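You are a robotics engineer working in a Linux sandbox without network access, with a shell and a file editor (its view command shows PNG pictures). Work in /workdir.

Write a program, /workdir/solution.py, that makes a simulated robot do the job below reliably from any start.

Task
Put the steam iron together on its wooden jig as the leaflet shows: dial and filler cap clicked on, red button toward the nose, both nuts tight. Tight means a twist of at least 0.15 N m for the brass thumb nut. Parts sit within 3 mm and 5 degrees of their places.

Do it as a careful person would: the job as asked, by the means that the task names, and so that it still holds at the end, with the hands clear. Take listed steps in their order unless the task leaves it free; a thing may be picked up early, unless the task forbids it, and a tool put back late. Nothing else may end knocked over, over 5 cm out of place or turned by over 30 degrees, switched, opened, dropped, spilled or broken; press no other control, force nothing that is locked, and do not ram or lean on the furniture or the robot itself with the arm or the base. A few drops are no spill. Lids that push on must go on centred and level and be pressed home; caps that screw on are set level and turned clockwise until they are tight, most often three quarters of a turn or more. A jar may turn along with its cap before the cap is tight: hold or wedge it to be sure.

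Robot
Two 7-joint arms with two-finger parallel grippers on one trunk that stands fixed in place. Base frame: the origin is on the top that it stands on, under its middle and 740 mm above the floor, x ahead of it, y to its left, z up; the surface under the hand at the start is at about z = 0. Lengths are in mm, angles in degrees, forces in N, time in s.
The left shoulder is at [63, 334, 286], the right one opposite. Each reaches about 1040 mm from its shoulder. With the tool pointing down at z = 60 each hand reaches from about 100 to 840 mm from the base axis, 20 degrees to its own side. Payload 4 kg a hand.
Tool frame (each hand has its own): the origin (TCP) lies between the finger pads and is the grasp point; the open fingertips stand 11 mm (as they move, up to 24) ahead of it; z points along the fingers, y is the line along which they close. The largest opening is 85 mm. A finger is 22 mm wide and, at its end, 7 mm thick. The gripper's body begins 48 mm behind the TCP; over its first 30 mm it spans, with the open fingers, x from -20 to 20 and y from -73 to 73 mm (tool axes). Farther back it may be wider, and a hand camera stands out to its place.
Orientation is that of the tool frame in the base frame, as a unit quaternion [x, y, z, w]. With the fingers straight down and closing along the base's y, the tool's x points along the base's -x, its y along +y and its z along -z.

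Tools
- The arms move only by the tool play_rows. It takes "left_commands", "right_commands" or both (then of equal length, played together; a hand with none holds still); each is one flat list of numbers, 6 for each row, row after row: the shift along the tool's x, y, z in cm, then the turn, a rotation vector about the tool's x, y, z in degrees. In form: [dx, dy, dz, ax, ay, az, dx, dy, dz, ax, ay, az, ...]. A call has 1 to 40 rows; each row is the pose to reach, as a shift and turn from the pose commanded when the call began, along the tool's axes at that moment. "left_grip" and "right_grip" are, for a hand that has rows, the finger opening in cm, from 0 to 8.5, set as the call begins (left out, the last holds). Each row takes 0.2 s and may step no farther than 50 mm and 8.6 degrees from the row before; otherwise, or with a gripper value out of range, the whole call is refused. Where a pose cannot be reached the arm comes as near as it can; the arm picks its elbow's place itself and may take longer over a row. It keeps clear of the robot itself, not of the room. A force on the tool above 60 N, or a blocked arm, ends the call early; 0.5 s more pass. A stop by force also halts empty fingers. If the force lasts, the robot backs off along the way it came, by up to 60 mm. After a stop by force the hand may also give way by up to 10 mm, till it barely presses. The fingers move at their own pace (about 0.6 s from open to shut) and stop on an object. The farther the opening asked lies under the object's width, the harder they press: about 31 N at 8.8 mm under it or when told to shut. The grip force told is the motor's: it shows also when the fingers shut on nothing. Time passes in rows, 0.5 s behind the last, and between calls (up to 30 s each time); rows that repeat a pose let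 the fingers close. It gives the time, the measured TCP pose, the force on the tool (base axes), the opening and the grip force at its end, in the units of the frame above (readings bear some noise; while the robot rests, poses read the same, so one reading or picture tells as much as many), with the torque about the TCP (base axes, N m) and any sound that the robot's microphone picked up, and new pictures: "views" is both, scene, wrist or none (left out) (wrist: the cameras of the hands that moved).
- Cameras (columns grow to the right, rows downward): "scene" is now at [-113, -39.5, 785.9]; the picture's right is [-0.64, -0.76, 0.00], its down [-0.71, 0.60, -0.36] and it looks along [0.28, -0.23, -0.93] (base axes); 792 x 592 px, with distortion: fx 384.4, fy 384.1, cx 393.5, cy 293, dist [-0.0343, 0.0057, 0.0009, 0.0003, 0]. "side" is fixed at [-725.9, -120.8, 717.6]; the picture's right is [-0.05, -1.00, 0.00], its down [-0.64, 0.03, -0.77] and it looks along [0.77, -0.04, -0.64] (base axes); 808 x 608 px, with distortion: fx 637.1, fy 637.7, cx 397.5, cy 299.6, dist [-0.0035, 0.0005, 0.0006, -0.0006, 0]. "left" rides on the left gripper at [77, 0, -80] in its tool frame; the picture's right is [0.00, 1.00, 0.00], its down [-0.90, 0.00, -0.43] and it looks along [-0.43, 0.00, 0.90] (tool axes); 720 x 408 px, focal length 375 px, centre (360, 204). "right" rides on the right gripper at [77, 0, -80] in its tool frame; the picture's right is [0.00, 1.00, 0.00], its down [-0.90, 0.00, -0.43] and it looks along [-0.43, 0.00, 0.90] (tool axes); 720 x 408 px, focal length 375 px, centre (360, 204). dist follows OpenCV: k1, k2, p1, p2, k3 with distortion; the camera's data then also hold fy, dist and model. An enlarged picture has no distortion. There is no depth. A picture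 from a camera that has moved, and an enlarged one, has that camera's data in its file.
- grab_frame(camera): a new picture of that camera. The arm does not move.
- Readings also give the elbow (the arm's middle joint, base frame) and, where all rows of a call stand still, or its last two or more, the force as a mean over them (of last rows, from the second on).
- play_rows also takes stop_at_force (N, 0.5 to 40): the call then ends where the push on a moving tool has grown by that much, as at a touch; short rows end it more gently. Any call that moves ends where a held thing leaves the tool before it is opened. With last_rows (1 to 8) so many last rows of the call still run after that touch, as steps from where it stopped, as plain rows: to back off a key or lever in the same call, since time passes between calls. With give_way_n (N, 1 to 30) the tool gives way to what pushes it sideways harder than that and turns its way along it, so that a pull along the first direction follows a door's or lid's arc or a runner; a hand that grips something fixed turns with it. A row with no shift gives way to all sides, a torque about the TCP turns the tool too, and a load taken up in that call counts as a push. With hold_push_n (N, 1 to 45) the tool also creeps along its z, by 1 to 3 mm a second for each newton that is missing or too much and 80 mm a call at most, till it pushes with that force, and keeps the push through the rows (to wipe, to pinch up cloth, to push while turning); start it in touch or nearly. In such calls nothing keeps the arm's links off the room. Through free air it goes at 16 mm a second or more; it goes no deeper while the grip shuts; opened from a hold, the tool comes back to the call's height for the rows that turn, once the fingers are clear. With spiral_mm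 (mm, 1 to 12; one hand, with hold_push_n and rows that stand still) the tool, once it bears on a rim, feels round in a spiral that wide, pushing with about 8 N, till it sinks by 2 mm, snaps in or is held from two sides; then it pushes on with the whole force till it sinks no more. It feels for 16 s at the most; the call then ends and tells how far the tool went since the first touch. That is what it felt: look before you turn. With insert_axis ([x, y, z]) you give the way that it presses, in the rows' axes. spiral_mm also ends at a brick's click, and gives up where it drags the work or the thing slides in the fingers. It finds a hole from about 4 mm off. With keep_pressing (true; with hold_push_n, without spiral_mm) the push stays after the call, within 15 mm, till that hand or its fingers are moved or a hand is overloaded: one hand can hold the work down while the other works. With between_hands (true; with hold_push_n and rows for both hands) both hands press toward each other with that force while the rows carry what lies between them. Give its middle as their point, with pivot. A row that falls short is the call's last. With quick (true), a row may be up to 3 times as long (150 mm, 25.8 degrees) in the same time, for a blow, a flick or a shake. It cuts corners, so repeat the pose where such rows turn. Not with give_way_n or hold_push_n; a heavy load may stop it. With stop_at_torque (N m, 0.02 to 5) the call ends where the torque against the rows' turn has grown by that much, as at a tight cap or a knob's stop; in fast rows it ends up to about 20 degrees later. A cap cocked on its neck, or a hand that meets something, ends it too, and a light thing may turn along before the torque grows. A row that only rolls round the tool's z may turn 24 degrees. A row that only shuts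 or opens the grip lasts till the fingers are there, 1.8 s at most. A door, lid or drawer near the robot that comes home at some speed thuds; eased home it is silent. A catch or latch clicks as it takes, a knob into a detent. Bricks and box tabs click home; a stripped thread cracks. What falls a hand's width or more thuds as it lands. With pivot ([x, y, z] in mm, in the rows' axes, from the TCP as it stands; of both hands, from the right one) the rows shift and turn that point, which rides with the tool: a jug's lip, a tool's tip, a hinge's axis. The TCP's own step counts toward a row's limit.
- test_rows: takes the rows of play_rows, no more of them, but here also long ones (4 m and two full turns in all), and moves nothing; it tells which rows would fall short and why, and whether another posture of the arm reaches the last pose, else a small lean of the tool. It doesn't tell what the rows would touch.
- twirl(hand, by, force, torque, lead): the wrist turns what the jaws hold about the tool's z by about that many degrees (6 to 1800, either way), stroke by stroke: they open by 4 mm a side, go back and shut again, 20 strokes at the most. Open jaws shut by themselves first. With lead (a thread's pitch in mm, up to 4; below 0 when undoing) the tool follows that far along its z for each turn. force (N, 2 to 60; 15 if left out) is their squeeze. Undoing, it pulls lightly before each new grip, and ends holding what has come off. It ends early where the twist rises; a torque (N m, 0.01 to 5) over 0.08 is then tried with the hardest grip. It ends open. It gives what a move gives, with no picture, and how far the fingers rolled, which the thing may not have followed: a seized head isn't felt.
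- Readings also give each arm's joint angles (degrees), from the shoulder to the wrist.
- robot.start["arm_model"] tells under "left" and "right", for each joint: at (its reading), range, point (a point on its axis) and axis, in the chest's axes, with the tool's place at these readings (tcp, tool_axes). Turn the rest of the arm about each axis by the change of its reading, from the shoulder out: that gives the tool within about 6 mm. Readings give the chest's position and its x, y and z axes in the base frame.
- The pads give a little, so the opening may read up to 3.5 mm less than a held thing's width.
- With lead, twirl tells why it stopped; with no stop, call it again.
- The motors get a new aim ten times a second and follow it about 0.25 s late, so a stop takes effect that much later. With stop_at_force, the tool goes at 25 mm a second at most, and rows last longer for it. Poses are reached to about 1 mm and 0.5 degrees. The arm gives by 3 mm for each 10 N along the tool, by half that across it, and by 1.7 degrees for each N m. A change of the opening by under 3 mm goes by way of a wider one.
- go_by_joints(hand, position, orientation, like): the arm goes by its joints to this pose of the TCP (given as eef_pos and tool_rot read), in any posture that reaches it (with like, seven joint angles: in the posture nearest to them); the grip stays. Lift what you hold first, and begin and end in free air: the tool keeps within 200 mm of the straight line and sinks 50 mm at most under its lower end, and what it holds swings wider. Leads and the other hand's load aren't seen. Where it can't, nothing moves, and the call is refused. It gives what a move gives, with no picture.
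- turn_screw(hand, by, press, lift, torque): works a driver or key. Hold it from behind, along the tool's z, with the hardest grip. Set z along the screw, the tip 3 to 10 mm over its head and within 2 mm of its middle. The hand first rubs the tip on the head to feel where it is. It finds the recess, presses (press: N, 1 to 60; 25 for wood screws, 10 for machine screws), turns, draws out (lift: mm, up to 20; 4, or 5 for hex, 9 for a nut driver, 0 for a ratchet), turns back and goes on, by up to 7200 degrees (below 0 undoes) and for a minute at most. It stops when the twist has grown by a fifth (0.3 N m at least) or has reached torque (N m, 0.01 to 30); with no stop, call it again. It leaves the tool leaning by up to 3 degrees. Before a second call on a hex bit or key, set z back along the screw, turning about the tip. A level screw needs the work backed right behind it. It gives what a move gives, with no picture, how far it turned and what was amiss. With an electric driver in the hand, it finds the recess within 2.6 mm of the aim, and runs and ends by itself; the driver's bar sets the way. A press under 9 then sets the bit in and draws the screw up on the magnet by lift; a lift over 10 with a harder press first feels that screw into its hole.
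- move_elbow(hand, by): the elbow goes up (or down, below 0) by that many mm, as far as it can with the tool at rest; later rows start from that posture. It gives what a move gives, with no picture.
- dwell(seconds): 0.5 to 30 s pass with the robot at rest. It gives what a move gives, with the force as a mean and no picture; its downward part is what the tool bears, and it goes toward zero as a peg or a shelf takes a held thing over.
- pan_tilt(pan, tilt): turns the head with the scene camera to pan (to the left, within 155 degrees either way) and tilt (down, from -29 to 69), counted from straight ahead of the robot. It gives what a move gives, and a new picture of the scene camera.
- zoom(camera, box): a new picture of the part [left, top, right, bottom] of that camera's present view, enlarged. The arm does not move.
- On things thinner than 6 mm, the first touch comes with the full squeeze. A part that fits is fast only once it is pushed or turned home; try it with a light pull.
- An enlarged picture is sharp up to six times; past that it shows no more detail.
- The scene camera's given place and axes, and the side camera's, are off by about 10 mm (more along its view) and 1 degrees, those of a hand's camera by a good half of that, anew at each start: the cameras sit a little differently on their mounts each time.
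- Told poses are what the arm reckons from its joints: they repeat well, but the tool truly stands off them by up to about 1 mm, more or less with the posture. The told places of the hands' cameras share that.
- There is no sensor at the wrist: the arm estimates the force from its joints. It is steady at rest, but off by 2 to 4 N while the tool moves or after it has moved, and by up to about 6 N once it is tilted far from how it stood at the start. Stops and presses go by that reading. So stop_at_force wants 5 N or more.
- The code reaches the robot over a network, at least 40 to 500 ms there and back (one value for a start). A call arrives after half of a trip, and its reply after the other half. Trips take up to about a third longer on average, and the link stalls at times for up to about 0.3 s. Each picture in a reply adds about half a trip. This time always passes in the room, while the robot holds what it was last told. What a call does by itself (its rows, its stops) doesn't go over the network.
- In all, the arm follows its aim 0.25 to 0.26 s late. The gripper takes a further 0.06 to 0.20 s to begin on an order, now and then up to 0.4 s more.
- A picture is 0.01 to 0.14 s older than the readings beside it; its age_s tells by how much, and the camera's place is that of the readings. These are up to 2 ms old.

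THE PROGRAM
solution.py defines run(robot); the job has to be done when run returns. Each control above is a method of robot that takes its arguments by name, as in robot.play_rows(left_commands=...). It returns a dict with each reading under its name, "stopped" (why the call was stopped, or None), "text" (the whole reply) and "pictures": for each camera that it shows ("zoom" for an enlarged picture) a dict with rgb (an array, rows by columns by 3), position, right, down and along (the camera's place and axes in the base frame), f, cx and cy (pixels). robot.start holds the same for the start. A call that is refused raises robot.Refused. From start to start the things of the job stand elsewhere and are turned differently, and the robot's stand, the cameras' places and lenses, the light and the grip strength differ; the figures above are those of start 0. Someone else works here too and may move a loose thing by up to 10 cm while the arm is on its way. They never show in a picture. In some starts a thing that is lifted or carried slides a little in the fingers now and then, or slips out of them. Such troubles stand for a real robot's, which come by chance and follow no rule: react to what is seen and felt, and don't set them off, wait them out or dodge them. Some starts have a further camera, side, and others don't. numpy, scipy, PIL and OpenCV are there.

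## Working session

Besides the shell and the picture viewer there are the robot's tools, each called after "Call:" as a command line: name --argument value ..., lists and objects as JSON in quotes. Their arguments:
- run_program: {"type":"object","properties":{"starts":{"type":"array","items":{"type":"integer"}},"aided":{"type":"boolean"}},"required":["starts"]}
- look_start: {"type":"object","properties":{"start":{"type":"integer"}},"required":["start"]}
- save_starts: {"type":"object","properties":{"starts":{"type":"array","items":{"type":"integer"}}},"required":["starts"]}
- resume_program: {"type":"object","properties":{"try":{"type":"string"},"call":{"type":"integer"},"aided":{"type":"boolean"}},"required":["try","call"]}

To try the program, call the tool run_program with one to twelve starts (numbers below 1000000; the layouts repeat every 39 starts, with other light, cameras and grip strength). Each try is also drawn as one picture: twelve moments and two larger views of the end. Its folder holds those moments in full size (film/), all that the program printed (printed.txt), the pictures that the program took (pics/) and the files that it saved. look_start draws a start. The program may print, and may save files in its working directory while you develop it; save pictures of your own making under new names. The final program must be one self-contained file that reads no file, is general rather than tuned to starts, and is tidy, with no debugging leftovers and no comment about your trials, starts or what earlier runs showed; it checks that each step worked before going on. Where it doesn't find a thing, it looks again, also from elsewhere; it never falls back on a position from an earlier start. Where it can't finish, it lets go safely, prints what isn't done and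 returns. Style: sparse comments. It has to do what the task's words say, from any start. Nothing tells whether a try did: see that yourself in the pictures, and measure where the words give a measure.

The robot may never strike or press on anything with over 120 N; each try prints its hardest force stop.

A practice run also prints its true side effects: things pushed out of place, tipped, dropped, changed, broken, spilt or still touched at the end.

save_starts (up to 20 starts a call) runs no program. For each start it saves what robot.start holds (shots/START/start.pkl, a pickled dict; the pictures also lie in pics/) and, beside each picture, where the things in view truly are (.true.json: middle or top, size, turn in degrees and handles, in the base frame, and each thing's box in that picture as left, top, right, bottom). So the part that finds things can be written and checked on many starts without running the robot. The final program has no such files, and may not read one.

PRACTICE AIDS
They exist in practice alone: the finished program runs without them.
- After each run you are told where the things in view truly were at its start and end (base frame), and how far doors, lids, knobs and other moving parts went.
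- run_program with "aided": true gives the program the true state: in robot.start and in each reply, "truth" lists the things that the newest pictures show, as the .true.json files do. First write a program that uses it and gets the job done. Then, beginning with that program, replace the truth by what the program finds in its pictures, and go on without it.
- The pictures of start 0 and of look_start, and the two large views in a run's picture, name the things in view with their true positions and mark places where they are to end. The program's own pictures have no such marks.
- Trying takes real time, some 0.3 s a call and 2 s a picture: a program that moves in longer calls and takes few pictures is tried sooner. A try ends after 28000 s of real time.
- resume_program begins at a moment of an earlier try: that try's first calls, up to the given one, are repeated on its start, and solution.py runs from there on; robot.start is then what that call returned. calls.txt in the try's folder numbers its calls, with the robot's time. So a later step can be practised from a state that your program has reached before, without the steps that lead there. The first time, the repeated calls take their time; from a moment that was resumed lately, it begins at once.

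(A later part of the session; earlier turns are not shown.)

```bash
cd /workdir && cat src/g_bench.py src/h_choose.py
```

```text
# ---------------------------------------------------------------- what stands where

@dataclass(eq=False)
class Thing:
    kind: str
    T: np.ndarray
    trust: float = 1.0

    @property
    def askew(self):
        return lean_of(self.T) > 1 or self.T[2, 3] > 2

    def covers(self, other):
        outer = cv2.convexHull(apply(self.T, HULLS[self.kind].points)[:, :2].astype(np.float32))
        inner = apply(other.T, HULLS[other.kind].points[::3] * [0.6, 0.6, 1])[:, :2]
        return np.mean([cv2.pointPolygonTest(outer, point.tolist(), False) > 0 for point in inner]) > 0.25


class Bench:
    """The table, the things on it, and the ways between them."""

    def __init__(self, rig):
        self.rig = rig
        self.loose, self.jig, self.mounted = [], None, {}
        self.tones, self.lost, self.astray = {}, {}, set()
        self.table, self.area, self.walls = np.zeros((0, 2)), None, []
        self.first_bodies = np.concatenate([MAST] + [rig.body(hand) for hand in HANDS])
        self.floor, self.doubt = 280.0, 60.0

    def measure_table(self, sight):
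        """Any edge of the table may have a wall behind it, unless the robot already stood out over it."""
        self.table = np.r_[self.table, sight.table_points()]
        if len(self.table) < 500:
            raise Trouble("the table is not in view")
        self.area = cv2.boxPoints(cv2.minAreaRect(self.table.astype(np.float32))).astype(float)
        self.walls = []
        for corner, inward in zip(self.area, unit(np.roll(self.area, -1, axis=0) - self.area)):
            normal, edge = np.r_[inward, 0], inward @ corner
            reached = (self.first_bodies[:, :3] @ normal - self.first_bodies[:, 3]).min()
            if reached > edge - 50:
                self.walls.append((normal, min(edge + self.doubt / 2 + 10, reached - 22)))

    def inside(self, points):
        """How far points lie within the table's edges."""
        inward = unit(np.roll(self.area, -1, axis=0) - self.area)
        return (points @ inward.T - (inward * self.area).sum(axis=1)).min(axis=-1)

    def hands(self):
        return [hand for hand in HANDS if hand in self.rig.calibrated]

    def stack(self):
        on_jig = [Thing(kind_of(name), self.jig @ T) for name, T in self.mounted.items()]
        return ([] if self.jig is None else [Thing("jig", self.jig)]) + on_jig

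    def missing(self):
        """How many of each kind should lie about but are not known of."""
        kinds = ["leaflet"] + ["jig"] * (self.jig is None) + [kind_of(n) for n in SEATS if n not in self.mounted]
        return Counter(kinds) - Counter(thing.kind for thing in self.loose)

    def note(self, sight, kinds=None):
        """Takes over what a sight shows of the loose things."""
        askew = [thing for thing in self.loose if thing.askew]
        for thing in self.stack()[1:] + askew:
            sight.mask_shape(HULLS[thing.kind], inv(sight.T) @ thing.T)
        wanted = self.missing() + Counter(thing.kind for thing in self.loose if not thing.askew)
        near, hits = sight.camera != "scene", []
        for kind in {"cap" if kind == "nut" else kind for kind in kinds or wanted}:
            for score, T in sight.find(kind, self.area):
                T, share = sight.settle(kind, T, (8, 5, 3, 2) if near else (12, 8, 6))
                hits.append(Thing(kind, T, score * (0.5 + 0.5 * share) * (1 if near else 0.8)))
        kept = [Thing(old.kind, old.T, min(old.trust, 0.9 * old.trust + 0.05)) for old in self.loose
                if not old.askew and not sight.belies(old.kind, old.T)]
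        self.loose = askew
        for thing in sorted(hits + kept, key=lambda thing: -thing.trust - (thing.kind == "shield") * 0.15):
            if any(thing.covers(other) or other.covers(thing) for other in self.loose + self.stack()[:1]):
                continue
            if thing.kind == "cap" and thing in hits and not ("cap" in wanted and self.is_cap(sight, thing)):
                thing.kind = "nut"
            if wanted[thing.kind] > 0:
                wanted[thing.kind] -= 1
                self.loose.append(thing)
        report(self, sight)  #dbg

    def is_cap(self, sight, thing):
        if sight.f / norm(thing.T[:3, 3] - sight.T[:3, 3]) < 0.8:
            sight = self.rig.magnify(sight, apply(thing.T, HULLS["cap"].points))
        T, _ = sight.settle("cap", thing.T, (5, 3, 2))
        return not sight.has_hole(T)

    def space(self, hand, without=None, now=False, extra=()):
        """The other arm counts as it stands now, or else as folded out of the way."""
        other = self.rig.arms[other_than(hand)]
        column = np.r_[other.stand, capsule(other.shoulder, other.shoulder + 350 * EZ, 50, 8)]
        things = [(t.kind, t.T) for t in self.loose + self.stack() if t is not without] + list(extra)
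        return Space(self.rig.arms[hand], things, self.walls, self.rig.body(other_than(hand)) if now else column,
                     self.floor, self.doubt)

    def park(self, hand, avoid=None):
        """Folds an arm high over its own stand, turned away from the balls to avoid."""
        q, space = self.rig.joints(hand), self.space(hand, now=True)
        Q = np.array([q] + [(turn, lean, 0, 80 - lean, 0, 100, q[6])
                            for turn in range(-135, 136, 15) for lean in (-25, -10, 10)])
        links, tools = space.arm.links(Q)
        bodies = np.concatenate([links, placed(tools, hand_balls(85))], axis=1)
        gap = np.zeros(len(Q)) if avoid is None else np.minimum(space.from_balls(bodies[:, 4:], avoid), 110)
        cost = np.abs(Q - q)[:, :6].max(axis=1) / 4 + np.abs(Q[:, 1] + 10) / 2 - gap
        cost[1:] += np.where(space.room(Q[1:], 85) > 10, 5, np.inf)
        cost[0] += 0 if tools[0, 2, 3] > 410 and q[1] < 16 else 1000
        for k in np.argsort(cost)[:8]:
            way = space.route(q, Q[k], self.rig.opening(hand)) if k else []
            if way is not None:
                return self.rig.follow(hand, way)

    def travel(self, hand, posture, load=None):
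        arm, start, opening = self.rig.arms[hand], self.rig.joints(hand), self.rig.opening(hand)
        way = self.space(hand).route(start, posture, opening, load)
        if way is not None:
            passed = np.concatenate([np.linspace(a, b, 6) for a, b in zip([start, *way], way)])
            self.park(other_than(hand), np.concatenate([arm.body(q) for q in passed]))
            way = self.space(hand, now=True).route(start, posture, opening, load)
        if way is None:
            raise Trouble(f"there is no way for the {hand} arm")
        self.rig.follow(hand, way)

    def viewpoints(self, hand, target, distances, pitches=(0, 25, 45), aside=(0,)):
        """Postures from which a hand's camera has a free view of a point: costs, postures, the cameras' poses."""
        tools = []
        for yaw, pitch, distance, side in product(range(-180, 180, 30), pitches, distances, aside):
            T = downward((0, 0, 0), yaw, pitch)
            tools.append(flat(*target - apply(T @ MOUNT, (side, 0, distance))) @ T)
        tools, space = np.array(tools), self.space(hand)
        cost, Q, _ = space.postures(tools, np.zeros(3), self.rig.opening(hand))
        sightlines = np.linspace(target + 10 * EZ, (tools @ MOUNT)[:, :3, 3], 12, axis=1)
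        free = space.from_balls(np.dstack([sightlines, np.zeros((len(tools), 12))]), np.r_[space.balls, space.arm.stand])
        ok = np.isfinite(cost) & (free > 0)
        return cost[ok] + np.abs(Q[ok] - self.rig.joints(hand)).max(axis=1) / 60, Q[ok], tools[ok] @ MOUNT

    def look_from(self, hand, posture):
        self.travel(hand, posture)
        self.rig.rest()
        return self.rig.look(hand)

    def tour(self, hand, target, distances, pitches, aside=(0,)):
        """Sights of a point from sides as unlike each other as the arm allows."""
        cost, Q, cameras = self.viewpoints(hand, target, distances, pitches, aside)
        novelty, aims = np.full(len(cost), 1.6), (inv(cameras) @ pose(target))[:, 0, 3]
        for attempt in range(min(8, len(cost))):
            k = (cost / 8 + np.abs(Q - self.rig.joints(hand)).max(axis=1) / 200 - novelty
                 + (aims * (-1) ** attempt > 1)).argmin()
            novelty = np.minimum(novelty, norm(cameras[:, :3, :3] - cameras[k, :3, :3], axis=(1, 2)))
            cost[k] = np.inf
            with suppress(Trouble):
                yield self.look_from(hand, Q[k])

    def glance(self, x, y):
        pan, tilt = np.degrees([np.arctan2(y, x + 100), np.arctan2(790, np.hypot(x + 100, y))])
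        reply = self.rig.call("pan_tilt", pan=float(np.clip(pan, -150, 150)), tilt=float(min(tilt + 5, 68)))
        return self.rig.sight("scene", reply["pictures"]["scene"])

    def scan(self):
        """Looks the table over with the head, one half after the other."""
        sides = np.diff(self.area[:3], axis=0)
        for share in (-0.22, 0.22):
            yield self.glance(*self.area.mean(axis=0) + share * max(sides, key=norm))

    def survey(self):
        """Parks the arms, sets the cameras right by the jig, and finds the things."""
        rig = self.rig
        self.measure_table(rig.sight("scene", rig.state["pictures"]["scene"]))
        for sight in self.scan():
            self.measure_table(sight)
        for hand, arm in rig.arms.items():
            tool = arm.forward(rig.joints(hand))[2]
            rig.follow(hand, arm.reach(rig.joints(hand)[None], raised(tool, max(360 - tool[0, 2, 3], 10)))[0])
        for hand in HANDS:
            self.park(hand, capsule((0, 0, 600), (*self.area.mean(axis=0), 0), 150, 8))
        for sight in chain(self.scan(), (self.glance(x, y) for x, y in product((500, 0), (0, 500, -500)))):
            self.measure_table(sight)
            self.note(sight, ("jig", "leaflet"))
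            if len(self.loose) == 2:
                break
        else:
            raise Trouble("the jig or the leaflet was not found")
        self.floor = 150.0
        if not [hand for hand in HANDS if self.calibrate_hand(hand)]:
            raise Trouble("no hand's camera got a good view of the jig")
        for hand in HANDS:
            self.park(hand, capsule((0, 0, 600), self.jig[:3, 3], 150, 8))
        if self.calibrate_head():
            self.table, self.doubt = np.zeros((0, 2)), 6.0
            self.loose = [Thing(thing.kind, thing.T, 0.1) for thing in self.loose]
        for sight in self.scan():
            self.table = np.r_[self.table, sight.table_points()]
            self.note(sight)
        self.measure_table(self.glance(*self.area.mean(axis=0)))
        self.peer(list(self.missing()), 4)
        self.floor = 0.0

    def lose(self, kind, place):
        self.lost[kind] = place
        self.astray.add(kind)

    def knows(self, kind):
        """A part that was just lost is sought even if its twin is at hand: it may lie in the way."""
        return not self.missing()[kind] if kind in self.astray else any(thing.kind == kind for thing in self.loose)

    def search(self, kind):
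        """If a part is missing, looks for it: with the head, then with the hands."""
        if self.knows(kind):
            return
        self.floor, self.table = 150.0, np.zeros((0, 2))
        try:
            for hand in HANDS:
                self.park(hand, capsule((0, 0, 600), self.jig[:3, 3], 150, 8))
            for sight in self.scan():
                self.table = np.r_[self.table, sight.table_points()]
                self.note(sight)
            for shift in sorted(product((0, 280, -280), repeat=2), key=norm) if kind in self.lost else ():
                if not self.knows(kind) and self.inside(self.lost[kind] + shift) > -100:
                    self.locate(kind, self.lost[kind] + shift)
            if not self.knows(kind):
                self.peer([kind], 10)
        finally:
            self.floor = 0.0
        self.astray.discard(kind)
        if not self.knows(kind):
            raise Trouble(f"no {kind} was found")

    def locate(self, kind, place):
        """Looks from several sides for a part that may lie near a place any way up, or on top of something."""
        target, ways = np.r_[place, 25], ((300, 370), (0, -12))
        hand = max(self.hands(), key=lambda hand: len(self.viewpoints(hand, target, *ways)[0]))
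        sights = list(islice(self.tour(hand, target, *ways), 4))
        dump(self, "locate", kind, place, sights)  #dbg
        if len(sights) > 1 and len(self.tones.get(kind, ())) > 10:
            self.make_out(kind, place, sights)

    def make_out(self, kind, place, sights):
        """An overturned cap may have passed for a nut, so nuts have to bear a closer look."""
        reaches = (4, 3, 2, 1.5, 1) if kind in ROUND else (10, 7, 5, 3, 2, 1.5)
        others = [thing for thing in self.stack() + self.loose
                  if (kind, thing.kind) != ("cap", "nut") or fit_freely(sights, "nut", thing.T, reaches, 2)[1] > 0.75]
        volume = Volume(kind, sights, self.tones[kind], place)
        for thing in others:
            volume.rule_out(thing.kind, thing.T)
        for sight in sights:
            sight.covers = [(SHAPES[thing.kind], inv(sight.T) @ thing.T) for thing in others if thing.kind != kind]
        for _ in range(4):
            fits = [fit_freely(sights, kind, T, reaches, 10) for T in volume.guesses()]
            T, share, count = max(fits, key=lambda result: (result[1] - 0.5) * result[2])
            log("  located", kind, T[:3, 3], round(yaw_of(T)), round(lean_of(T)), round(share, 2), count); truth(kind, T); [snap(f"loc{j}", s, [(SHAPES[kind], inv(s.T) @ T)], 1) for j, s in enumerate(sights)]  #dbg
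            if share > (0.72 if kind in ROUND else 0.62) and count > 60:
                level = lean_of(T) < (9 if kind in ROUND else 2.5) and T[2, 3] < 4
                found = Thing(kind, levelled(T) if level else T)
                self.loose = [t for t in self.loose if t in others or not found.covers(t)] + [found]
                return
            volume.rule_out(kind, T)

    def peer(self, kinds, looks):
        """Looks with the hands' cameras for missing things, first where the head saw no bare table."""
        low, high = self.area.min(axis=0), self.area.max(axis=0)
        cells = np.mgrid[low[0]:high[0]:25, low[1]:high[1]:25, 8:9].reshape(3, -1).T
        cells = cells[self.inside(cells[:, :2]) > 20]
        space, spots = self.space(HANDS[0]), np.c_[cells, np.zeros(len(cells))][:, None]
        vacant = (space.from_solids(spots, False) > 12) & (space.from_balls(spots, np.r_[space.balls, space.arm.stand]) > 0)
        for leaflet in (thing for thing in self.loose if thing.kind == "leaflet"):
            vacant &= apply(inv(leaflet.T), cells)[:, 1] < -40
        hidden = KDTree(self.table).query(cells[:, :2])[0] > 12
        chance = np.where(vacant & hidden, 1, 0.02) * np.exp(-(norm(cells - self.jig[:3, 3], axis=1) / 600) ** 2)
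        near, wanted = cdist(cells, cells) < 110, self.missing()
        for _ in range(looks):
            if all(self.missing()[kind] < min(wanted[kind], 2) for kind in kinds):
                return
            k = (near @ chance * (chance > chance.max() / 5)).argmax()
            views = [(*view, hand) for hand in self.hands() for view in zip(*self.viewpoints(hand, cells[k], (330, 420)))]
            chance[near[k]] *= 0.3
            log("peer", cells[k], len(views))  #dbg
            with suppress(Trouble):
                for _, posture, _, hand in sorted(views, key=lambda view: view[0])[:1]:
                    sight = self.look_from(hand, posture)
                    self.note(sight)
                    chance[sight.in_sight(apply(inv(sight.T), cells))] *= 0.1

    def spot_jig(self, sight):
        hits = [(score, *sight.settle("jig", T, (10, 6, 4, 3))) for score, T in sight.find("jig", self.area)]
        return max(hits, key=lambda hit: hit[0] * hit[2])[1] if hits else None

    def calibrate_hand(self, hand):
        """Finds how a hand's camera truly sits, and the jig's place, from several views of the empty jig."""
        jig = next(thing.T for thing in self.stack() + self.loose if thing.kind == "jig")
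        sights, places = [], []
        for sight in self.tour(hand, apply(jig, (-10, 0, JIG_TOP)), (280, 350), (0, 25), (-80, 80)):
            place = self.spot_jig(sight)
            if place is not None:
                sights.append(sight)
                places.append(place)
            if len(sights) == 5:
                break
        if len(sights) < 3:
            return False
        jig = min(places, key=lambda T: sum(norm(T - other) + 100 * norm((T - other)[:3, :3]) for other in places))
        x, share, _, error = fit(
            [(s, SHAPES["jig"], lambda x, s=s: inv(s.told @ nudge(x)) @ jig @ flat(x[6], x[7], 0, x[8])) for s in sights],
            np.zeros(9), [8, 8, 8, 1.5, 1.5, 1.5, 30, 30, 5], (25, 18, 12, 8, 5, 3, 2, 1.5))
        log("calibrated", hand, len(sights), x[:6], (jig @ flat(x[6], x[7], 0, x[8]))[:2, 3], round(yaw_of(jig) + x[8], 2), round(share, 2), error)  #dbg
        if share < 0.7:
            return False
        self.rig.lens[hand] = nudge(x)
        self.agree(hand, jig @ flat(x[6], x[7], 0, x[8]))
        self.rig.calibrated.add(hand)
        self.loose = [thing for thing in self.loose if thing.kind != "jig"]
        return True

    def agree(self, hand, jig):
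        """The jig keeps the place where it was first measured; a hand that sees it elsewhere is set right."""
        self.jig = jig if self.jig is None else self.jig
        self.rig.frame[hand] = self.jig @ inv(jig) @ self.rig.frame[hand]

    def calibrate_head(self):
        sight = self.rig.magnify(self.glance(*self.jig[:2, 3]), apply(self.jig, rect(-240, 220, 150, 0)))
        place = self.spot_jig(sight)
        if place is None:
            return False
        first = inv(sight.T) @ self.jig @ inv(place) @ sight.T
        x, share, _, _ = fit([(sight, SHAPES["jig"], lambda x: inv(sight.T @ first @ nudge(x)) @ self.jig)],
                             np.zeros(6), [20, 20, 20, 1, 1, 1], (10, 7, 5, 3, 2, 2))
        log("head", (first @ nudge(x))[:3, 3], turn_of(first @ nudge(x)), round(share, 2))  #dbg
        if share > 0.7:
            self.rig.lens["scene"] = first @ nudge(x)
        return share > 0.7

    def seat(self, name):
        """Where a part belongs, going by the part that it sits on."""
        under = {"plate": None, "dial": "tank", "cap": "tank"}.get(name, "plate")
        return self.jig @ (flat(0, 0, JIG_TOP) if under is None else self.mounted[under] @ inv(SEATS[under])) @ SEATS[name]

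    def sits(self, name, T):
        kind, off = kind_of(name), inv(self.seat(name)) @ T
        high = {"nut": 9, "dial": 6, "cap": 6}.get(kind, 2.7)
        straight = lean_of(off) < 5 if kind in ROUND else lean_of(off) < 2 and abs(yaw_of(off)) < 3
        return straight and norm(off[:2, 3]) < 2.7 and -5 < off[2, 3] < high

    def inspect(self, sights, newest=None):
        """Fits the jig and all that is on it to sights. Returns the share of the newest part's edges that were met."""
        jig, poses = self.jig, dict(self.mounted)
        threaded = [name for name in THREADED if name in poses and name != newest]
        names = [name for name in poses if not (threaded and name == "plate")]
        spread = [2, 2, 1, 0.12, 0.12, 0.5]
        for name in names:
            spread += [2, 2, 3, 2, 2, 2] if name == newest else [0.3, 0.3, 0.1, 0.02, 0.02, 0.2]
        terms = []
        for sight in sights:
            back = inv(sight.T) @ jig
            sight.covers = [(SHAPES[kind_of(name)], back @ poses[name]) for name in names]
            terms.append((sight, SHAPES["jig"], lambda x, back=back: back @ nudge(x)))
            terms += [(sight, SHAPES[kind_of(name)],
                       lambda x, back=back, k=k: back @ nudge(x) @ poses[names[k]] @ nudge(x[6 * k + 6:]))
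                      for k, name in enumerate(names)]
        tries = []
        for dx, dy in ((0, 0), (3, 0), (-3, 0), (0, 3), (0, -3)):
            tries.append(fit(terms, np.r_[dx, dy, np.zeros(len(spread) - 2)], spread, (4, 2.5, 1.5, 1, 0.8)))
            if tries[-1][1] > 0.8:
                break
        x, share, count, _ = max(tries, key=lambda result: result[1])
        log("  inspect", round(share, 2), count, x[:6], *[f"{n[:2]}{x[6 * k + 6:6 * k + 12][[0, 1, 2, 3, 4, 5] if n == newest else [0, 1, 5]]}" for k, n in enumerate(names)])  #dbg
        [snap(f"insp{j}", s, [(sh, f(x)) for ss, sh, f in terms if ss is s], 2) for j, s in enumerate(sights)]  #dbg
        if share > 0.5 and count > 120:
            self.agree(sights[0].camera, flat(*(jig @ nudge(x))[:3, 3], yaw_of(jig) + x[5]))
            self.mounted.update({name: poses[name] @ nudge(x[6 * k + 6:]) for k, name in enumerate(names)})
            if threaded:
                self.find_studs(sights, jig @ nudge(x), threaded[-1])
        if newest:
            sight, shape, place = terms[1 + names.index(newest)]
            return fit([(sight, shape, lambda _: place(x))], [0], [1], [1])[1]

    def find_studs(self, sights, jig, name):
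        """Once the plate is covered, its studs are sought within the play of the holes that they stand in."""
        rims = self.mounted[name] @ flat(-SEATS[name][0, 3], 0, THREADED[name])
        middle = flat(*rims[:2, 3], self.mounted["plate"][2, 3], yaw_of(rims))

        def plate(x):
            slope = (x[2] - x[1]) / (STUDS[1] - STUDS[0])
            return middle @ flat(x[0], x[1] - slope * STUDS[0], 0, np.degrees(slope))

        terms = [(s, SHAPES["studs"], lambda x, s=s: inv(s.T) @ jig @ plate(x)) for s in sights]
        tries = [fit(terms, (dx, dy, dy), [0.4] * 3, (0.6, 0.4)) for dx, dy in product((0, -0.6, 0.6), repeat=2)]
        x, share, count, error = max(tries, key=lambda result: result[1] - 0.05 * norm(result[0]))
        self.mounted["plate"] = plate(x.clip(-1.2, 1.2) * (error < 0.25) * (share > 0.65))
        log("  studs", round(share, 2), count, x, error)  #dbg
        [snap(f"stud{j}", s, [(sh, f(x))], 2) for j, (s, sh, f) in enumerate(terms)]  #dbg


# ---------------------------------------------------------------- choosing how to take a part

Plan = namedtuple("Plan", "cost purpose hand thing grip posture opening shift", defaults=[None])


class Planner:
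    """A part goes straight to its seat if it can; else it is laid down elsewhere first, or towed out of a corner."""

    def __init__(self, bench, name):
        self.bench, self.name, self.kind = bench, name, kind_of(name)
        self.sizes = GRIPS[self.kind]
        self.costs, self.grips = grips(self.kind, SPOTS[self.kind])
        self.at_seat = {}
        for hand in bench.hands():
            cost = self.over_seat(hand, self.grips)[0]
            if self.kind in ROUND:
                cost = np.tile(cost.reshape(-1, len(PITCHES)).min(axis=0), len(SPOTS[self.kind]))
            self.at_seat[hand] = cost

    def over_seat(self, hand, grips):
        clear = 10 if self.kind == "shield" else 0
        tools = raised(self.bench.seat(self.name) @ grips, clear)
        return self.bench.space(hand).postures(tools, (self.sizes.rise - clear) * EZ, self.sizes.width + 14)

    def on_table(self, hand, thing, tools, opening=None):
        shifts = self.sizes.retreat * way_out(tools)
        space = self.bench.space(hand, thing, extra=[(thing.kind, thing.T)])
        cost, _, Q = space.postures(tools, shifts, opening or self.sizes.opening)
        return cost + np.abs(Q - self.bench.rig.joints(hand)).max(axis=1) / 100, Q

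    def plans(self, thing):
        for hand, at_seat in self.at_seat.items():
            cost, Q = self.on_table(hand, thing, thing.T @ self.grips)
            for purpose, total in (("seat", cost + self.costs + at_seat), ("lay", cost + self.costs + 12)):
                k = total.argmin()
                if np.isfinite(total[k]):
                    yield Plan(total[k], purpose, hand, thing, self.grips[k], Q[k], self.sizes.opening)

    def rescues(self, thing):
        """A part that lies askew is first stood upright on the table."""
        costs, holds = grips(self.kind, SPOTS[self.kind], ROUGH[self.kind][0])
        if lean_of(thing.T) > 35 and self.kind in LIES:
            holds = turning_grips(self.kind, thing.T)
            costs = np.array([lean_of(as_laid(inv(hold))) / 4 for hold in holds])
        tools, opening = thing.T @ holds, min(self.sizes.opening + 4, 85)
        costs = costs + 4 * (1 + tools[:, 2, 2]) + tools[:, 2, 3] / 4
        for hand in self.at_seat:
            cost, Q = self.on_table(hand, thing, tools, opening)
            k = (cost + costs).argmin()
            if np.isfinite(cost[k]):
                yield Plan((cost + costs)[k], "rescue", hand, thing, holds[k], Q[k], opening)

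    def best(self):
        things = [thing for thing in self.bench.loose if thing.kind == self.kind]
        plans = [plan for thing in things if thing.askew for plan in self.rescues(thing)]
        things = [thing for thing in things if not thing.askew]
        plans = plans or [plan for thing in things for plan in self.plans(thing)]
        plans = plans or [plan for thing in things for plan in self.tows(thing)]
        if not plans:
            raise Trouble(f"the {self.kind} is out of reach")
        return min(plans, key=lambda plan: plan.cost)

    def lying(self, hand, places, without=None):
        """The gap between the part, lying at each of the places, and everything else."""
        space = self.bench.space(hand, without)
        balls = placed(places, load_balls(self.kind, np.eye(4)))
        gap = np.minimum(space.from_solids(balls, table=False), space.from_balls(balls, np.r_[space.balls, space.arm.stand]))
        return np.minimum(gap, self.bench.inside(balls[..., :2]).min(axis=1))

    def tows(self, thing):
        """A rough hold is enough to slide a part over the table to where a good one fits."""
        costs, rough = grips(self.kind, SPOTS[self.kind], *ROUGH[self.kind])
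        if self.kind == "shield":
            costs, rough = map(np.concatenate, zip((costs, rough), grips("shield", HEEL)))
        opening = min(self.sizes.opening + (-6 if self.kind in ROUND else 8), 85)
        shifts = np.array([d * flat(0, 0, 0, a)[:3, 0] for d in (60, 110, 170, 230) for a in range(0, 360, 30)])
        passed = np.array([shifted(thing.T, share * shift) for shift in shifts for share in (0.2, 0.4, 0.6, 0.8, 1)])
        gaps = self.lying(HANDS[0], passed, thing).reshape(-1, 5).min(axis=1)
        shifts, gaps = shifts[gaps > -3], gaps[gaps > -3]
        gains = np.array([self.cost_at(thing, shifted(thing.T, shift)) for shift in shifts])
        gains = gains / 3 - np.minimum(gaps, 30) / 10 + norm(shifts, axis=1) / 100
        for hand in self.at_seat if len(shifts) else ():
            cost, Q = self.on_table(hand, thing, thing.T @ rough, opening)
            for k in np.argsort(cost + costs)[:6]:
                tools = np.tile(raised(thing.T @ rough[k], 9), (len(shifts), 1, 1))
                total = cost[k] + costs[k] + gains + self.bench.space(hand, thing).postures(tools, shifts, opening)[0]
                if np.isfinite(total.min()):
                    yield Plan(total.min(), "tow", hand, thing, rough[k], Q[k], opening, shifts[total.argmin()])

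    def strain(self, hand, xy):
        return ((norm(xy - self.bench.rig.arms[hand].shoulder[:2], axis=-1) - 480) / 220) ** 4

    def cost_at(self, thing, T):
        """What it would cost to take the thing from another place."""
        lay, thing.T = thing.T, T
        costs = [plan.cost for plan in self.plans(thing)]
        thing.T = lay
        return min(costs, default=50 + min(self.strain(hand, T[:2, 3]) for hand in self.at_seat))

    def resting_place(self, hand, held):
        """A free place to lay the part down, from which it can go straight to its seat. `held` is its pose in the tool."""
        low, high = self.bench.area.min(axis=0), self.bench.area.max(axis=0)
        grid = np.mgrid[low[0]:high[0]:45, low[1]:high[1]:45].reshape(2, -1).T
        placer = min(self.at_seat, key=lambda h: (self.at_seat[h] + self.costs).min())
        strain = self.strain(hand, grid) + self.strain(placer, grid) + norm(grid - self.bench.jig[:2, 3], axis=1) / 250
        order = np.argsort(strain)[:150]
        lie = as_laid(held)
        balls = placed(lie @ inv(held), hand_balls(self.sizes.opening))
        lowest = min(apply(lie, SHAPES[self.kind].points)[:, 2].min(), (balls[:, 2] - balls[:, 3]).min() + 3)
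        lie = shifted(lie, -np.r_[lie[:2, 3], lowest])
        places = np.array([flat(x, y, 0, yaw) for x, y in grid[order] for yaw in range(0, 360, 30)]) @ lie
        gaps = self.lying(hand, places)
        cost = np.repeat(strain[order], 12) - np.minimum(gaps, 70) / 15 + np.where(gaps > 20, 0, np.inf)
        order = np.argsort(cost)[:200]
        tools = raised(places[order] @ inv(held), 5)
        space, q, load = self.bench.space(hand), self.bench.rig.joints(hand), load_balls(self.kind, held)
        laying, _, Q = space.postures(tools, self.sizes.retreat * way_out(tools), self.sizes.opening)
        cost = cost[order] + laying + np.abs(Q - q).max(axis=1) / 100
        best = (np.inf, None, None)
        for k in np.argsort(cost)[:min(25, np.isfinite(cost).sum())]:
            onward = self.cost_at(Thing(self.kind, None), levelled(places[order[k]]))
            if cost[k] + onward < best[0] and space.route(q, Q[k], self.sizes.width, load) is not None:
                best = cost[k] + onward, places[order[k]], Q[k]
                if onward < (self.at_seat[placer] + self.costs).min() + 3:
                    break
        if best[1] is None:
            raise Trouble(f"there is no room to lay the {self.kind} down")
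        return best[1:]
```

```bash
cd /workdir && cat src/i_job.py
```

```text
# ---------------------------------------------------------------- the job

# Heights over the seat: where a part is lined up, and the stages of its way down. Stages marked True pass a tight
# spot: the tips of the studs, the step under their threads, or the top of a post.
DESCENTS = {"plate": (14, [(0, False)]), "shield": (26, [(10, False)]),
            "tank": (118, [(112.5, False), (106, True), (95.5, False), (90, True), (68, False), (38, False), (7, False),
                           (0, False)]),
            "handle": (90, [(84.5, False), (78, True), (67.5, False), (62, True), (38, False), (7, False), (0, False)]),
            "dial": (18, [(1, False)]), "cap": (16, [(2, False)]), "nut": (38, [(21, False), (7, False)])}
PITCH, TWISTS = 0.8, (0.25, 0.18)


class Job:
    def __init__(self, robot):
        self.rig = Rig(robot)
        self.bench = Bench(self.rig)
        self.hand, self.held, self.done = None, None, []

    # ---- the part in the hand; held.T is its pose from the hand's camera

    def in_tool(self):
        return self.rig.eye[self.hand] @ self.held.T

    def load(self):
        return load_balls(self.held.kind, self.in_tool())

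    def gripping(self):
        return self.held is not None and self.rig.opening(self.hand) > 7

    def check_hold(self, lying=False):
        """Measures where the part is in the fingers. Returns the sights, with the part masked."""
        rig, held, shape = self.rig, self.held, SHAPES[self.held.kind]
        sights = [rig.look(self.hand)]
        if not self.gripping():
            raise Trouble(f"the {held.kind} has left the fingers")
        if held.kind in ROUND:
            around = HULLS[held.kind].points * 1.3
            sights.append(rig.magnify(sights[0], apply(sights[0].T @ held.T, np.r_[around, around - 35 * EZ])))
        camera, seen = MOUNT @ rig.lens[self.hand], held.T
        resting = lambda x: seen @ nudge(x), [3, 3, 0.15, 0.05, 0.05, 0.01 if held.kind in ROUND else 3]
        sliding = lambda x: inv(camera) @ nudge(x) @ camera @ seen, [3, 0.1, 3, 0.05, 3, 0.05]
        starts = [(*resting, (x, y, 0, 0, 0, 0)) for x in (0, -5, 5) for y in (0, -3, 3) if lying]
        starts += [(*sliding, (x, 0, z, 0, tilt, 0))
                   for tilt in (0, -7, 7, -15, 15, -23, 23, -32, 32) for x in (0, -7, 7) for z in (0, 6)]
        best = (0.0, seen)
        for k, (place, spread, start) in enumerate(starts):
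            if lying and k == 9 and best[0] > 0.6:
                break
            x, share, count, _ = fit([(sight, shape, place) for sight in sights], start, spread, (4, 2.5, 1.5, 1, 0.7))
            best = max(best, (share * (count > 20) - 0.002 * k, place(x)), key=lambda result: result[0])
            if best[0] > 0.85 * held.trust:
                break
        log("  held", held.kind, round(best[0], 2), count, (inv(seen) @ best[1])[:3, 3], turn_of(inv(seen) @ best[1]), "tries", k); truth(held.kind, sights[0].T @ best[1]); snap("held", sights[-1], [(shape, best[1])], 2)  #dbg
        if best[0] < 0.42:
            raise Trouble(f"the {held.kind} does not sit in the fingers as it should")
        held.T, held.trust = best[1], best[0] if lying else held.trust
        for sight in sights:
            sight.mask_shape(shape, held.T @ np.diag([1.02, 1.04, 1.02, 1]))
        return sights

    # ---- on the table

    def approach(self, planner):
        """Brings an open hand close over the part, which may have been moved meanwhile. Returns the plan that holds."""
        rig, bench, kind, looked, misses = self.rig, self.bench, planner.kind, False, 0
        for _ in range(14):
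            bench.search(kind)
            plan = planner.best()
            hand, thing = plan.hand, plan.thing
            log("plan", kind, plan.purpose, hand, round(plan.cost, 1), plan.posture.round(), plan.shift)  #dbg
            if abs(rig.opening(hand) - plan.opening) > 3:
                rig.grip(hand, plan.opening)
            if not looked or np.abs(rig.joints(hand) - plan.posture).max() > 12:
                bench.travel(hand, plan.posture)
                self.hand, thing.trust, looked = hand, 0.2, True
                rig.rest()
                bench.note(rig.look(hand))
                continue
            goal = thing.T @ plan.grip
            rig.go(hand, shifted(goal, planner.sizes.retreat * way_out(goal)))
            rig.go(hand, shifted(goal, (115 if kind == "plate" else 50) * way_out(goal)), stop_at_force=12)
            sight = rig.look(hand)
            sight.covers = [(SHAPES[t.kind], inv(sight.T) @ t.T) for t in bench.stack()]
            T, share = fit_freely([sight], kind, thing.T, (3, 2, 1.5, 1), 1)[:2] if thing.askew else sight.close_up(kind, thing.T)
            log("  close look", (inv(thing.T) @ T)[:2, 3], round(share, 2)); truth(kind, T); snap("close", sight, [(SHAPES[kind], inv(sight.T) @ T)], 2)  #dbg
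            there = share > (0.5 if thing.askew else 0.75 if kind in ROUND else 0.65)
            if there and not (kind == "cap" and sight.shows_other_end(T)):
                thing.T = T
                bench.tones.setdefault(kind, sight.tones_of(kind, T))
                return plan
            rig.go(hand, shifted(goal, planner.sizes.retreat * way_out(goal)))
            if there:
                thing.T = T @ OVERTURN
                continue
            bench.loose.remove(thing)
            misses += 1
            if thing.askew or misses % 2 == 0 and kind in bench.tones:
                bench.locate(kind, thing.T[:2, 3])
            else:
                bench.note(rig.look(hand))
        raise Trouble(f"the {kind} could not be approached")

    def grasp(self, plan):
        rig, hand, thing = self.rig, plan.hand, plan.thing
        goal = thing.T @ plan.grip
        rig.go(hand, shifted(goal, (108 if thing.kind == "plate" else 32) * way_out(goal)), 1.2, stop_at_force=12)
        thing.trust = 0.2
        if rig.advance(hand, goal, 4) > 3:
            raise Trouble(f"the fingers met something on their way to the {thing.kind}")
        rig.grip(hand, 0)
        rig.rest()
        width, rough = rig.opening(hand), plan.purpose in ("tow", "rescue")
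        if not (8 < width < plan.opening - 2 if rough else abs(width - GRIPS[thing.kind].width) < 4):
            raise Trouble(f"the fingers did not shut on the {thing.kind} as they should")

    def lift(self, plan):
        rig, hand, thing = self.rig, plan.hand, plan.thing
        start = rig.tool(hand)
        self.held = Thing(thing.kind, inv(start @ rig.eye[hand]) @ thing.T, 0.9)
        try:
            self.check_hold(lying=True)
        except Trouble:
            self.held = None
            raise
        self.bench.loose.remove(thing)
        rig.move(hand, raised(start, 35), 8)
        rig.go(hand, shifted(start, GRIPS[thing.kind].retreat * way_out(start)), pace=15)
        self.check_hold()

    def rescue(self, plan):
        """Lifts a part that lies askew straight up, gently, since it may hang on the studs."""
        rig, hand, thing = self.rig, plan.hand, plan.thing
        self.held = Thing(thing.kind, inv(plan.grip @ rig.eye[hand]), 0.9)
        self.bench.loose.remove(thing)
        foot = apply(thing.T, HULLS[thing.kind].points)[:, 2].min()
        rig.wriggle(hand, raised(rig.tool(hand), np.clip(JIG_TOP + STUD_TOP + 15 - foot, 50, 160)), 1)
        with suppress(Trouble):
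            self.check_hold()

    def tow(self, plan):
        rig, hand, thing = self.rig, plan.hand, plan.thing
        before = rig.tool(hand)
        rig.advance(hand, shifted(before, plan.shift + 1.5 * EZ), 5, 15)
        thing.T = shifted(thing.T, (rig.tool(hand) - before)[:3, 3] * [1, 1, 0])
        self.leave(plan.opening, GRIPS[thing.kind].retreat * way_out(before))
        self.bench.note(rig.look(hand))

    def lay_down(self, planner):
        rig, hand, kind = self.rig, self.hand, self.held.kind
        place, posture = planner.resting_place(hand, self.in_tool())
        log("lay down", place[:2, 3], round(yaw_of(place)))  #dbg
        self.bench.travel(hand, posture, self.load())
        rig.rest()
        with suppress(Trouble):
            self.check_hold()
        if not self.gripping():
            raise Trouble(f"the {kind} has left the fingers")
        goal = place @ inv(self.in_tool())
        rig.advance(hand, raised(goal, 30), 5, 12)
        rig.advance(hand, raised(goal, -1.5), 2)
        self.bench.loose.append(Thing(kind, place if lean_of(place) > 60 else levelled(place), 0.3))
        self.leave(GRIPS[kind].opening, -45 * goal[:3, 2])
        rig.go(hand, shifted(goal, GRIPS[kind].retreat * way_out(goal)), pace=15)

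    def leave(self, opening, shift):
        self.rig.grip(self.hand, opening)
        self.held = None
        self.rig.go(self.hand, shifted(self.rig.tool(self.hand), shift), pace=15)

    # ---- on the jig

    def look_past(self):
        """Moves the part to either side for views of what it is to go onto."""
        rig, hand, kind = self.rig, self.hand, self.held.kind
        here = rig.tool(hand)
        across = self.bench.jig[:3, 1] * (32 + 1.4 * SHAPES[kind].points[:, 1].max())
        tools = np.array([shifted(here, across), shifted(here, -across)])
        Q, ok = rig.arms[hand].reach(np.tile(rig.joints(hand), (2, 1)), tools)
        free = ok & (self.bench.space(hand, now=True).room(Q, rig.opening(hand), self.load(), True) > 8)
        sights = []
        for tool in tools[free] if free.any() else [here]:
            rig.go(hand, tool, pace=15)
            sights += self.check_hold()
        self.bench.inspect(sights)
        rig.go(hand, here, pace=15)

    def tool_for(self, name, turn, height):
        """The tool's pose that has the part level, `height` over its seat."""
        return raised(self.bench.seat(name) @ turn, height) @ inv(self.in_tool())

    def line_up(self, name, turn, height):
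        rig, hand = self.rig, self.hand
        for attempt in range(4):
            goal = self.tool_for(name, turn, height)
            distance, angle = apart(goal, rig.tool(hand))
            log("  line up", round(distance, 2), round(angle, 2))  #dbg
            if attempt and distance < 0.9 and angle < 0.6:
                break
            if distance > 30:
                rig.go(hand, raised(goal, (rig.tool(hand) - goal)[2, 3]), pace=12)
            rig.go(hand, goal, 0.9, pace=5, stop_at_force=12)
            sights = self.check_hold()
            if self.held.kind in ROUND:
                self.bench.inspect(sights)

    def lower(self, name, turn, height, radius):
        """Takes the part one stage down. If it hangs or tips instead, returns the height at which it does."""
        rig, hand, before = self.rig, self.hand, self.held.T
        if radius:
            rig.wriggle(hand, self.tool_for(name, turn, height), radius)
        else:
            goal = self.tool_for(name, turn, height or -3)
            rig.advance(hand, goal, 1 + apart(goal, rig.tool(hand))[0] / 12)
        part = inv(self.bench.seat(name)) @ self.check_hold()[0].T @ self.held.T
        log("  stage", height, radius, part[:3, 3], turn_of(part), rig.read(hand, "force"))  #dbg
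        top = part[2, 3] + np.radians(lean_of(part)) * (12 if self.held.kind in ROUND else 62)
        tipped = self.held.kind not in ROUND and apart(before, self.held.T)[1] > 1
        return top if top > height + (1.3 if tipped else 2.1 if radius else 3) else None

    def insert(self, name, turn):
        """Lowers the part stage by stage. Where it hangs, it is levelled and tried again in wider circles."""
        rig, hand = self.rig, self.hand
        hover, stages = DESCENTS[self.held.kind]
        self.line_up(name, turn, hover)
        stages, radius, misses = list(stages), 1.3, 0
        while stages and misses < 5 and radius < 2.5:
            height, tight = stages[0]
            hung = self.lower(name, turn, height, radius * tight)
            if hung is None:
                stages, radius = stages[1:], 1.3
                continue
            stages = stages if tight else [(max(height, hung - 4), True)] + stages
            radius, misses = radius + 0.5 * tight, misses + 1
            rig.move(hand, self.tool_for(name, turn, hung + 3), 1)
            self.check_hold()
        if stages:
            rig.wriggle(hand, self.tool_for(name, turn, hover + 6), 1)
            self.check_hold()
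        return not stages

    def install(self, planner):
        rig, bench, hand, name, kind = self.rig, self.bench, self.hand, planner.name, planner.kind
        turns = np.array([flat(0, 0, 0, yaw) for yaw in range(0, 360 if kind in ROUND else 1, 15)])
        cost, _, Q = planner.over_seat(hand, turns @ inv(self.in_tool()))
        k = (cost + np.abs(Q - rig.joints(hand)).max(axis=1) / 100).argmin()
        if np.isinf(cost[k]):
            raise Trouble(f"the {kind} cannot be put on as it is held")
        bench.travel(hand, Q[k], self.load())
        over = rig.tool(hand)
        for _ in range(2):
            if kind not in ROUND:
                rig.go(hand, raised(rig.tool(hand), (over - rig.tool(hand))[2, 3]), pace=12)
                self.look_past()
            keep(self, "insert")  #dbg
            if self.insert(name, turns[k]):
                break
        else:
            raise Trouble(f"the {kind} does not go onto its seat")
        if kind in CLICKING:
            rig.move(hand, raised(rig.tool(hand), -9), 0.6, stop_at_force=11)
        bench.mounted[name] = inv(bench.jig) @ raised(bench.seat(name), 6 * (kind == "nut"))
        self.leave(GRIPS[kind].width + 14, (over - rig.tool(hand))[2, 3] * EZ)
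        self.verify(name)

    def verify(self, name):
        """A part that does not sit where it belongs counts as loose again."""
        bench = self.bench
        share = bench.inspect([self.rig.look(self.hand)], name)
        T = bench.jig @ bench.mounted[name]
        off = inv(bench.seat(name)) @ T; log("verify", name, round(share, 2), off[:3, 3], round(lean_of(off), 2), round(yaw_of(off), 2)); truth(kind_of(name), T)  #dbg
        if share < 0.5 or not bench.sits(name, T):
            del bench.mounted[name]
            bench.lose(kind_of(name), T[:2, 3])
            raise Trouble(f"the {name} does not sit right")

    def mount(self, name):
        bench, planner = self.bench, Planner(self.bench, name)
        for _ in range(7):
            bench.search(planner.kind)
            for thing in bench.loose:
                if thing.kind == planner.kind and bench.sits(name, thing.T):
                    bench.loose.remove(thing)
                    seat = bench.seat(name)
                    bench.mounted[name] = inv(bench.jig) @ seat @ flat(*(inv(seat) @ thing.T)[:3, 3])
                    return
            plan = self.approach(planner)
            self.grasp(plan)
            {"tow": self.tow, "rescue": self.rescue}.get(plan.purpose, self.lift)(plan)
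            if plan.purpose == "seat":
                return self.install(planner)
            if self.held is not None:
                self.lay_down(planner)
        raise Trouble(f"the {name} could not be brought within reach")

    def stand_over(self, name, height, opening):
        """Brings a hand upright over a mounted part. Returns its pose with the fingertips `height` over the part's foot."""
        rig, bench = self.rig, self.bench
        rise, options = GRIPS[kind_of(name)].rise, []
        foot = (bench.jig @ bench.mounted[name])[:3, 3]
        tools = np.array([downward(foot + (height + fingertip(opening)) * EZ, yaw) for yaw in range(-180, 180, 15)])
        for hand in bench.hands():
            cost, _, Q = bench.space(hand).postures(raised(tools, 4), rise * EZ, opening + 14)
            cost += np.abs(Q - rig.joints(hand)).max(axis=1) / 60 + np.abs(Q[:, 6]) / 200
            options.append((cost.min(), hand, cost.argmin(), Q))
        cost, hand, k, Q = min(options, key=lambda option: option[0])
        if np.isinf(cost):
            raise Trouble(f"no hand gets at the {name}")
        bench.travel(hand, Q[k])
        self.hand = hand
        rig.rest()
        bench.inspect([rig.look(hand)])
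        return shifted(tools[k], (bench.jig @ bench.mounted[name])[:3, 3] - foot)

    def click(self, name):
        """Each part snaps as it takes and pops as it comes off; what has not snapped is pressed with shut fingers."""
        rig = self.rig
        names = CLICKING[:CLICKING.index(name) + 1]
        for pressed in names[::-1]:
            if rig.sounds.count("snap") - rig.sounds.count("pop") < len(names):
                top = self.stand_over(pressed, 16, 0)
                rig.grip(self.hand, 0)
                rig.go(self.hand, raised(top, 10), 1.0, stop_at_force=12)
                rig.move(self.hand, raised(top, -15), 1, stop_at_force=24)
                rig.go(self.hand, raised(top, GRIPS[pressed].rise), pace=15)
        if rig.sounds.count("snap") - rig.sounds.count("pop") < len(names):
            raise Trouble(f"the {name} has not clicked on")

    def tighten(self, name):
        rig, bench, sizes = self.rig, self.bench, GRIPS["nut"]
        start = self.stand_over(name, 3.5, sizes.width)
        hand, travel = self.hand, (inv(bench.seat(name)) @ bench.jig @ bench.mounted[name])[2, 3]
        rig.grip(hand, sizes.width + 14)
        rig.go(hand, raised(start, 20), 1.0, pace=12)
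        if rig.advance(hand, start, 3) > 3:
            raise Trouble(f"the fingers met something on their way to the {name}")
        rolled, stops = 0.0, 0
        while stops < 2 and rolled < 4500:
            # Fingers that slip on a seated nut creep up it, so the last strokes come in short runs.
            by, force = (180, 60) if stops or rolled > 2000 else (720, 15)
            twist = float(np.interp(rolled, (2600, 3400), TWISTS))
            reply = rig.call("twirl", hand=hand, by=by, force=force, torque=twist, lead=PITCH)
            rolled += max(reply["fingers rolled"], 30)
            stops += bool(re.search("twist|too hard", reply["stopped"] or ""))
            log("  twirl", rolled, reply["stopped"], (rig.tool(hand) - start)[:3, 3]); truth("nut", start, True)  #dbg
            if rig.opening(hand) < sizes.width + 5:
                rig.grip(hand, sizes.width + 12)
            sunk = min(PITCH * rolled / 360, max(travel - 1.5, 0))
            rig.move(hand, raised(rig.tool(hand), (start - rig.tool(hand))[2, 3] - sunk))
        self.leave(sizes.width + 14, sizes.rise * EZ)
        bench.mounted[name] = raised(bench.mounted[name], -min(PITCH * rolled / 360, travel))
        self.verify(name)
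        if stops < 2 or (inv(bench.seat(name)) @ bench.jig @ bench.mounted[name])[2, 3] > 2.7:
            raise Trouble(f"the {name} is not tight")

    # ---- the whole

    def step(self, name):
        keep(self, "step " + name)  #dbg
        if name not in self.bench.mounted:
            self.mount(name)
        if name in CLICKING:
            self.click(name)
        if kind_of(name) == "nut":
            self.tighten(name)
        self.done.append(name)

    def recover(self):
        """Lays down what is held and draws the hand back."""
        rig, hand = self.rig, self.hand
        if hand is None:
            return
        if self.gripping():
            with suppress(Trouble):
                rig.move(hand, raised(rig.tool(hand), max(175 - (rig.tool(hand) @ self.in_tool())[2, 3], 0)), 6)
                name = next(name for name in SEATS if name not in self.bench.mounted)
                return self.lay_down(Planner(self.bench, name))
        if self.gripping():
            rig.advance(hand, raised(rig.tool(hand), -(rig.tool(hand) @ self.in_tool())[2, 3] - 5), 4)
        if self.held is not None:
            self.bench.lose(self.held.kind, (rig.tool(hand) @ self.in_tool())[:2, 3])
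        self.held = None
        with suppress(Trouble):
            if rig.read(hand, "finger_force") > 5:
                rig.grip(hand, rig.opening(hand) + 16)
            tool = rig.tool(hand)
            rig.move(hand, shifted(tool, np.clip(230 - tool[2, 3], 0, 170) * way_out(tool)), 15)

    def persist(self, action, *arguments):
        for _ in range(5):
            try:
                return action(*arguments)
            except Trouble as trouble:
                print(f"Setback: {trouble}.")
                self.recover()
        raise Trouble("too many setbacks")

    def run(self):
        with suppress(Trouble):
            self.persist(self.bench.survey)
            for name in SEATS:
                self.persist(self.step, name)
        for hand in HANDS:
            with suppress(Trouble):
                self.bench.park(hand)
        left = [name for name in SEATS if name not in self.done]
        print("Not done: " + ", ".join(left) + "." if left else "The iron is put together.")


def run(robot):
    Job(robot).run()
```

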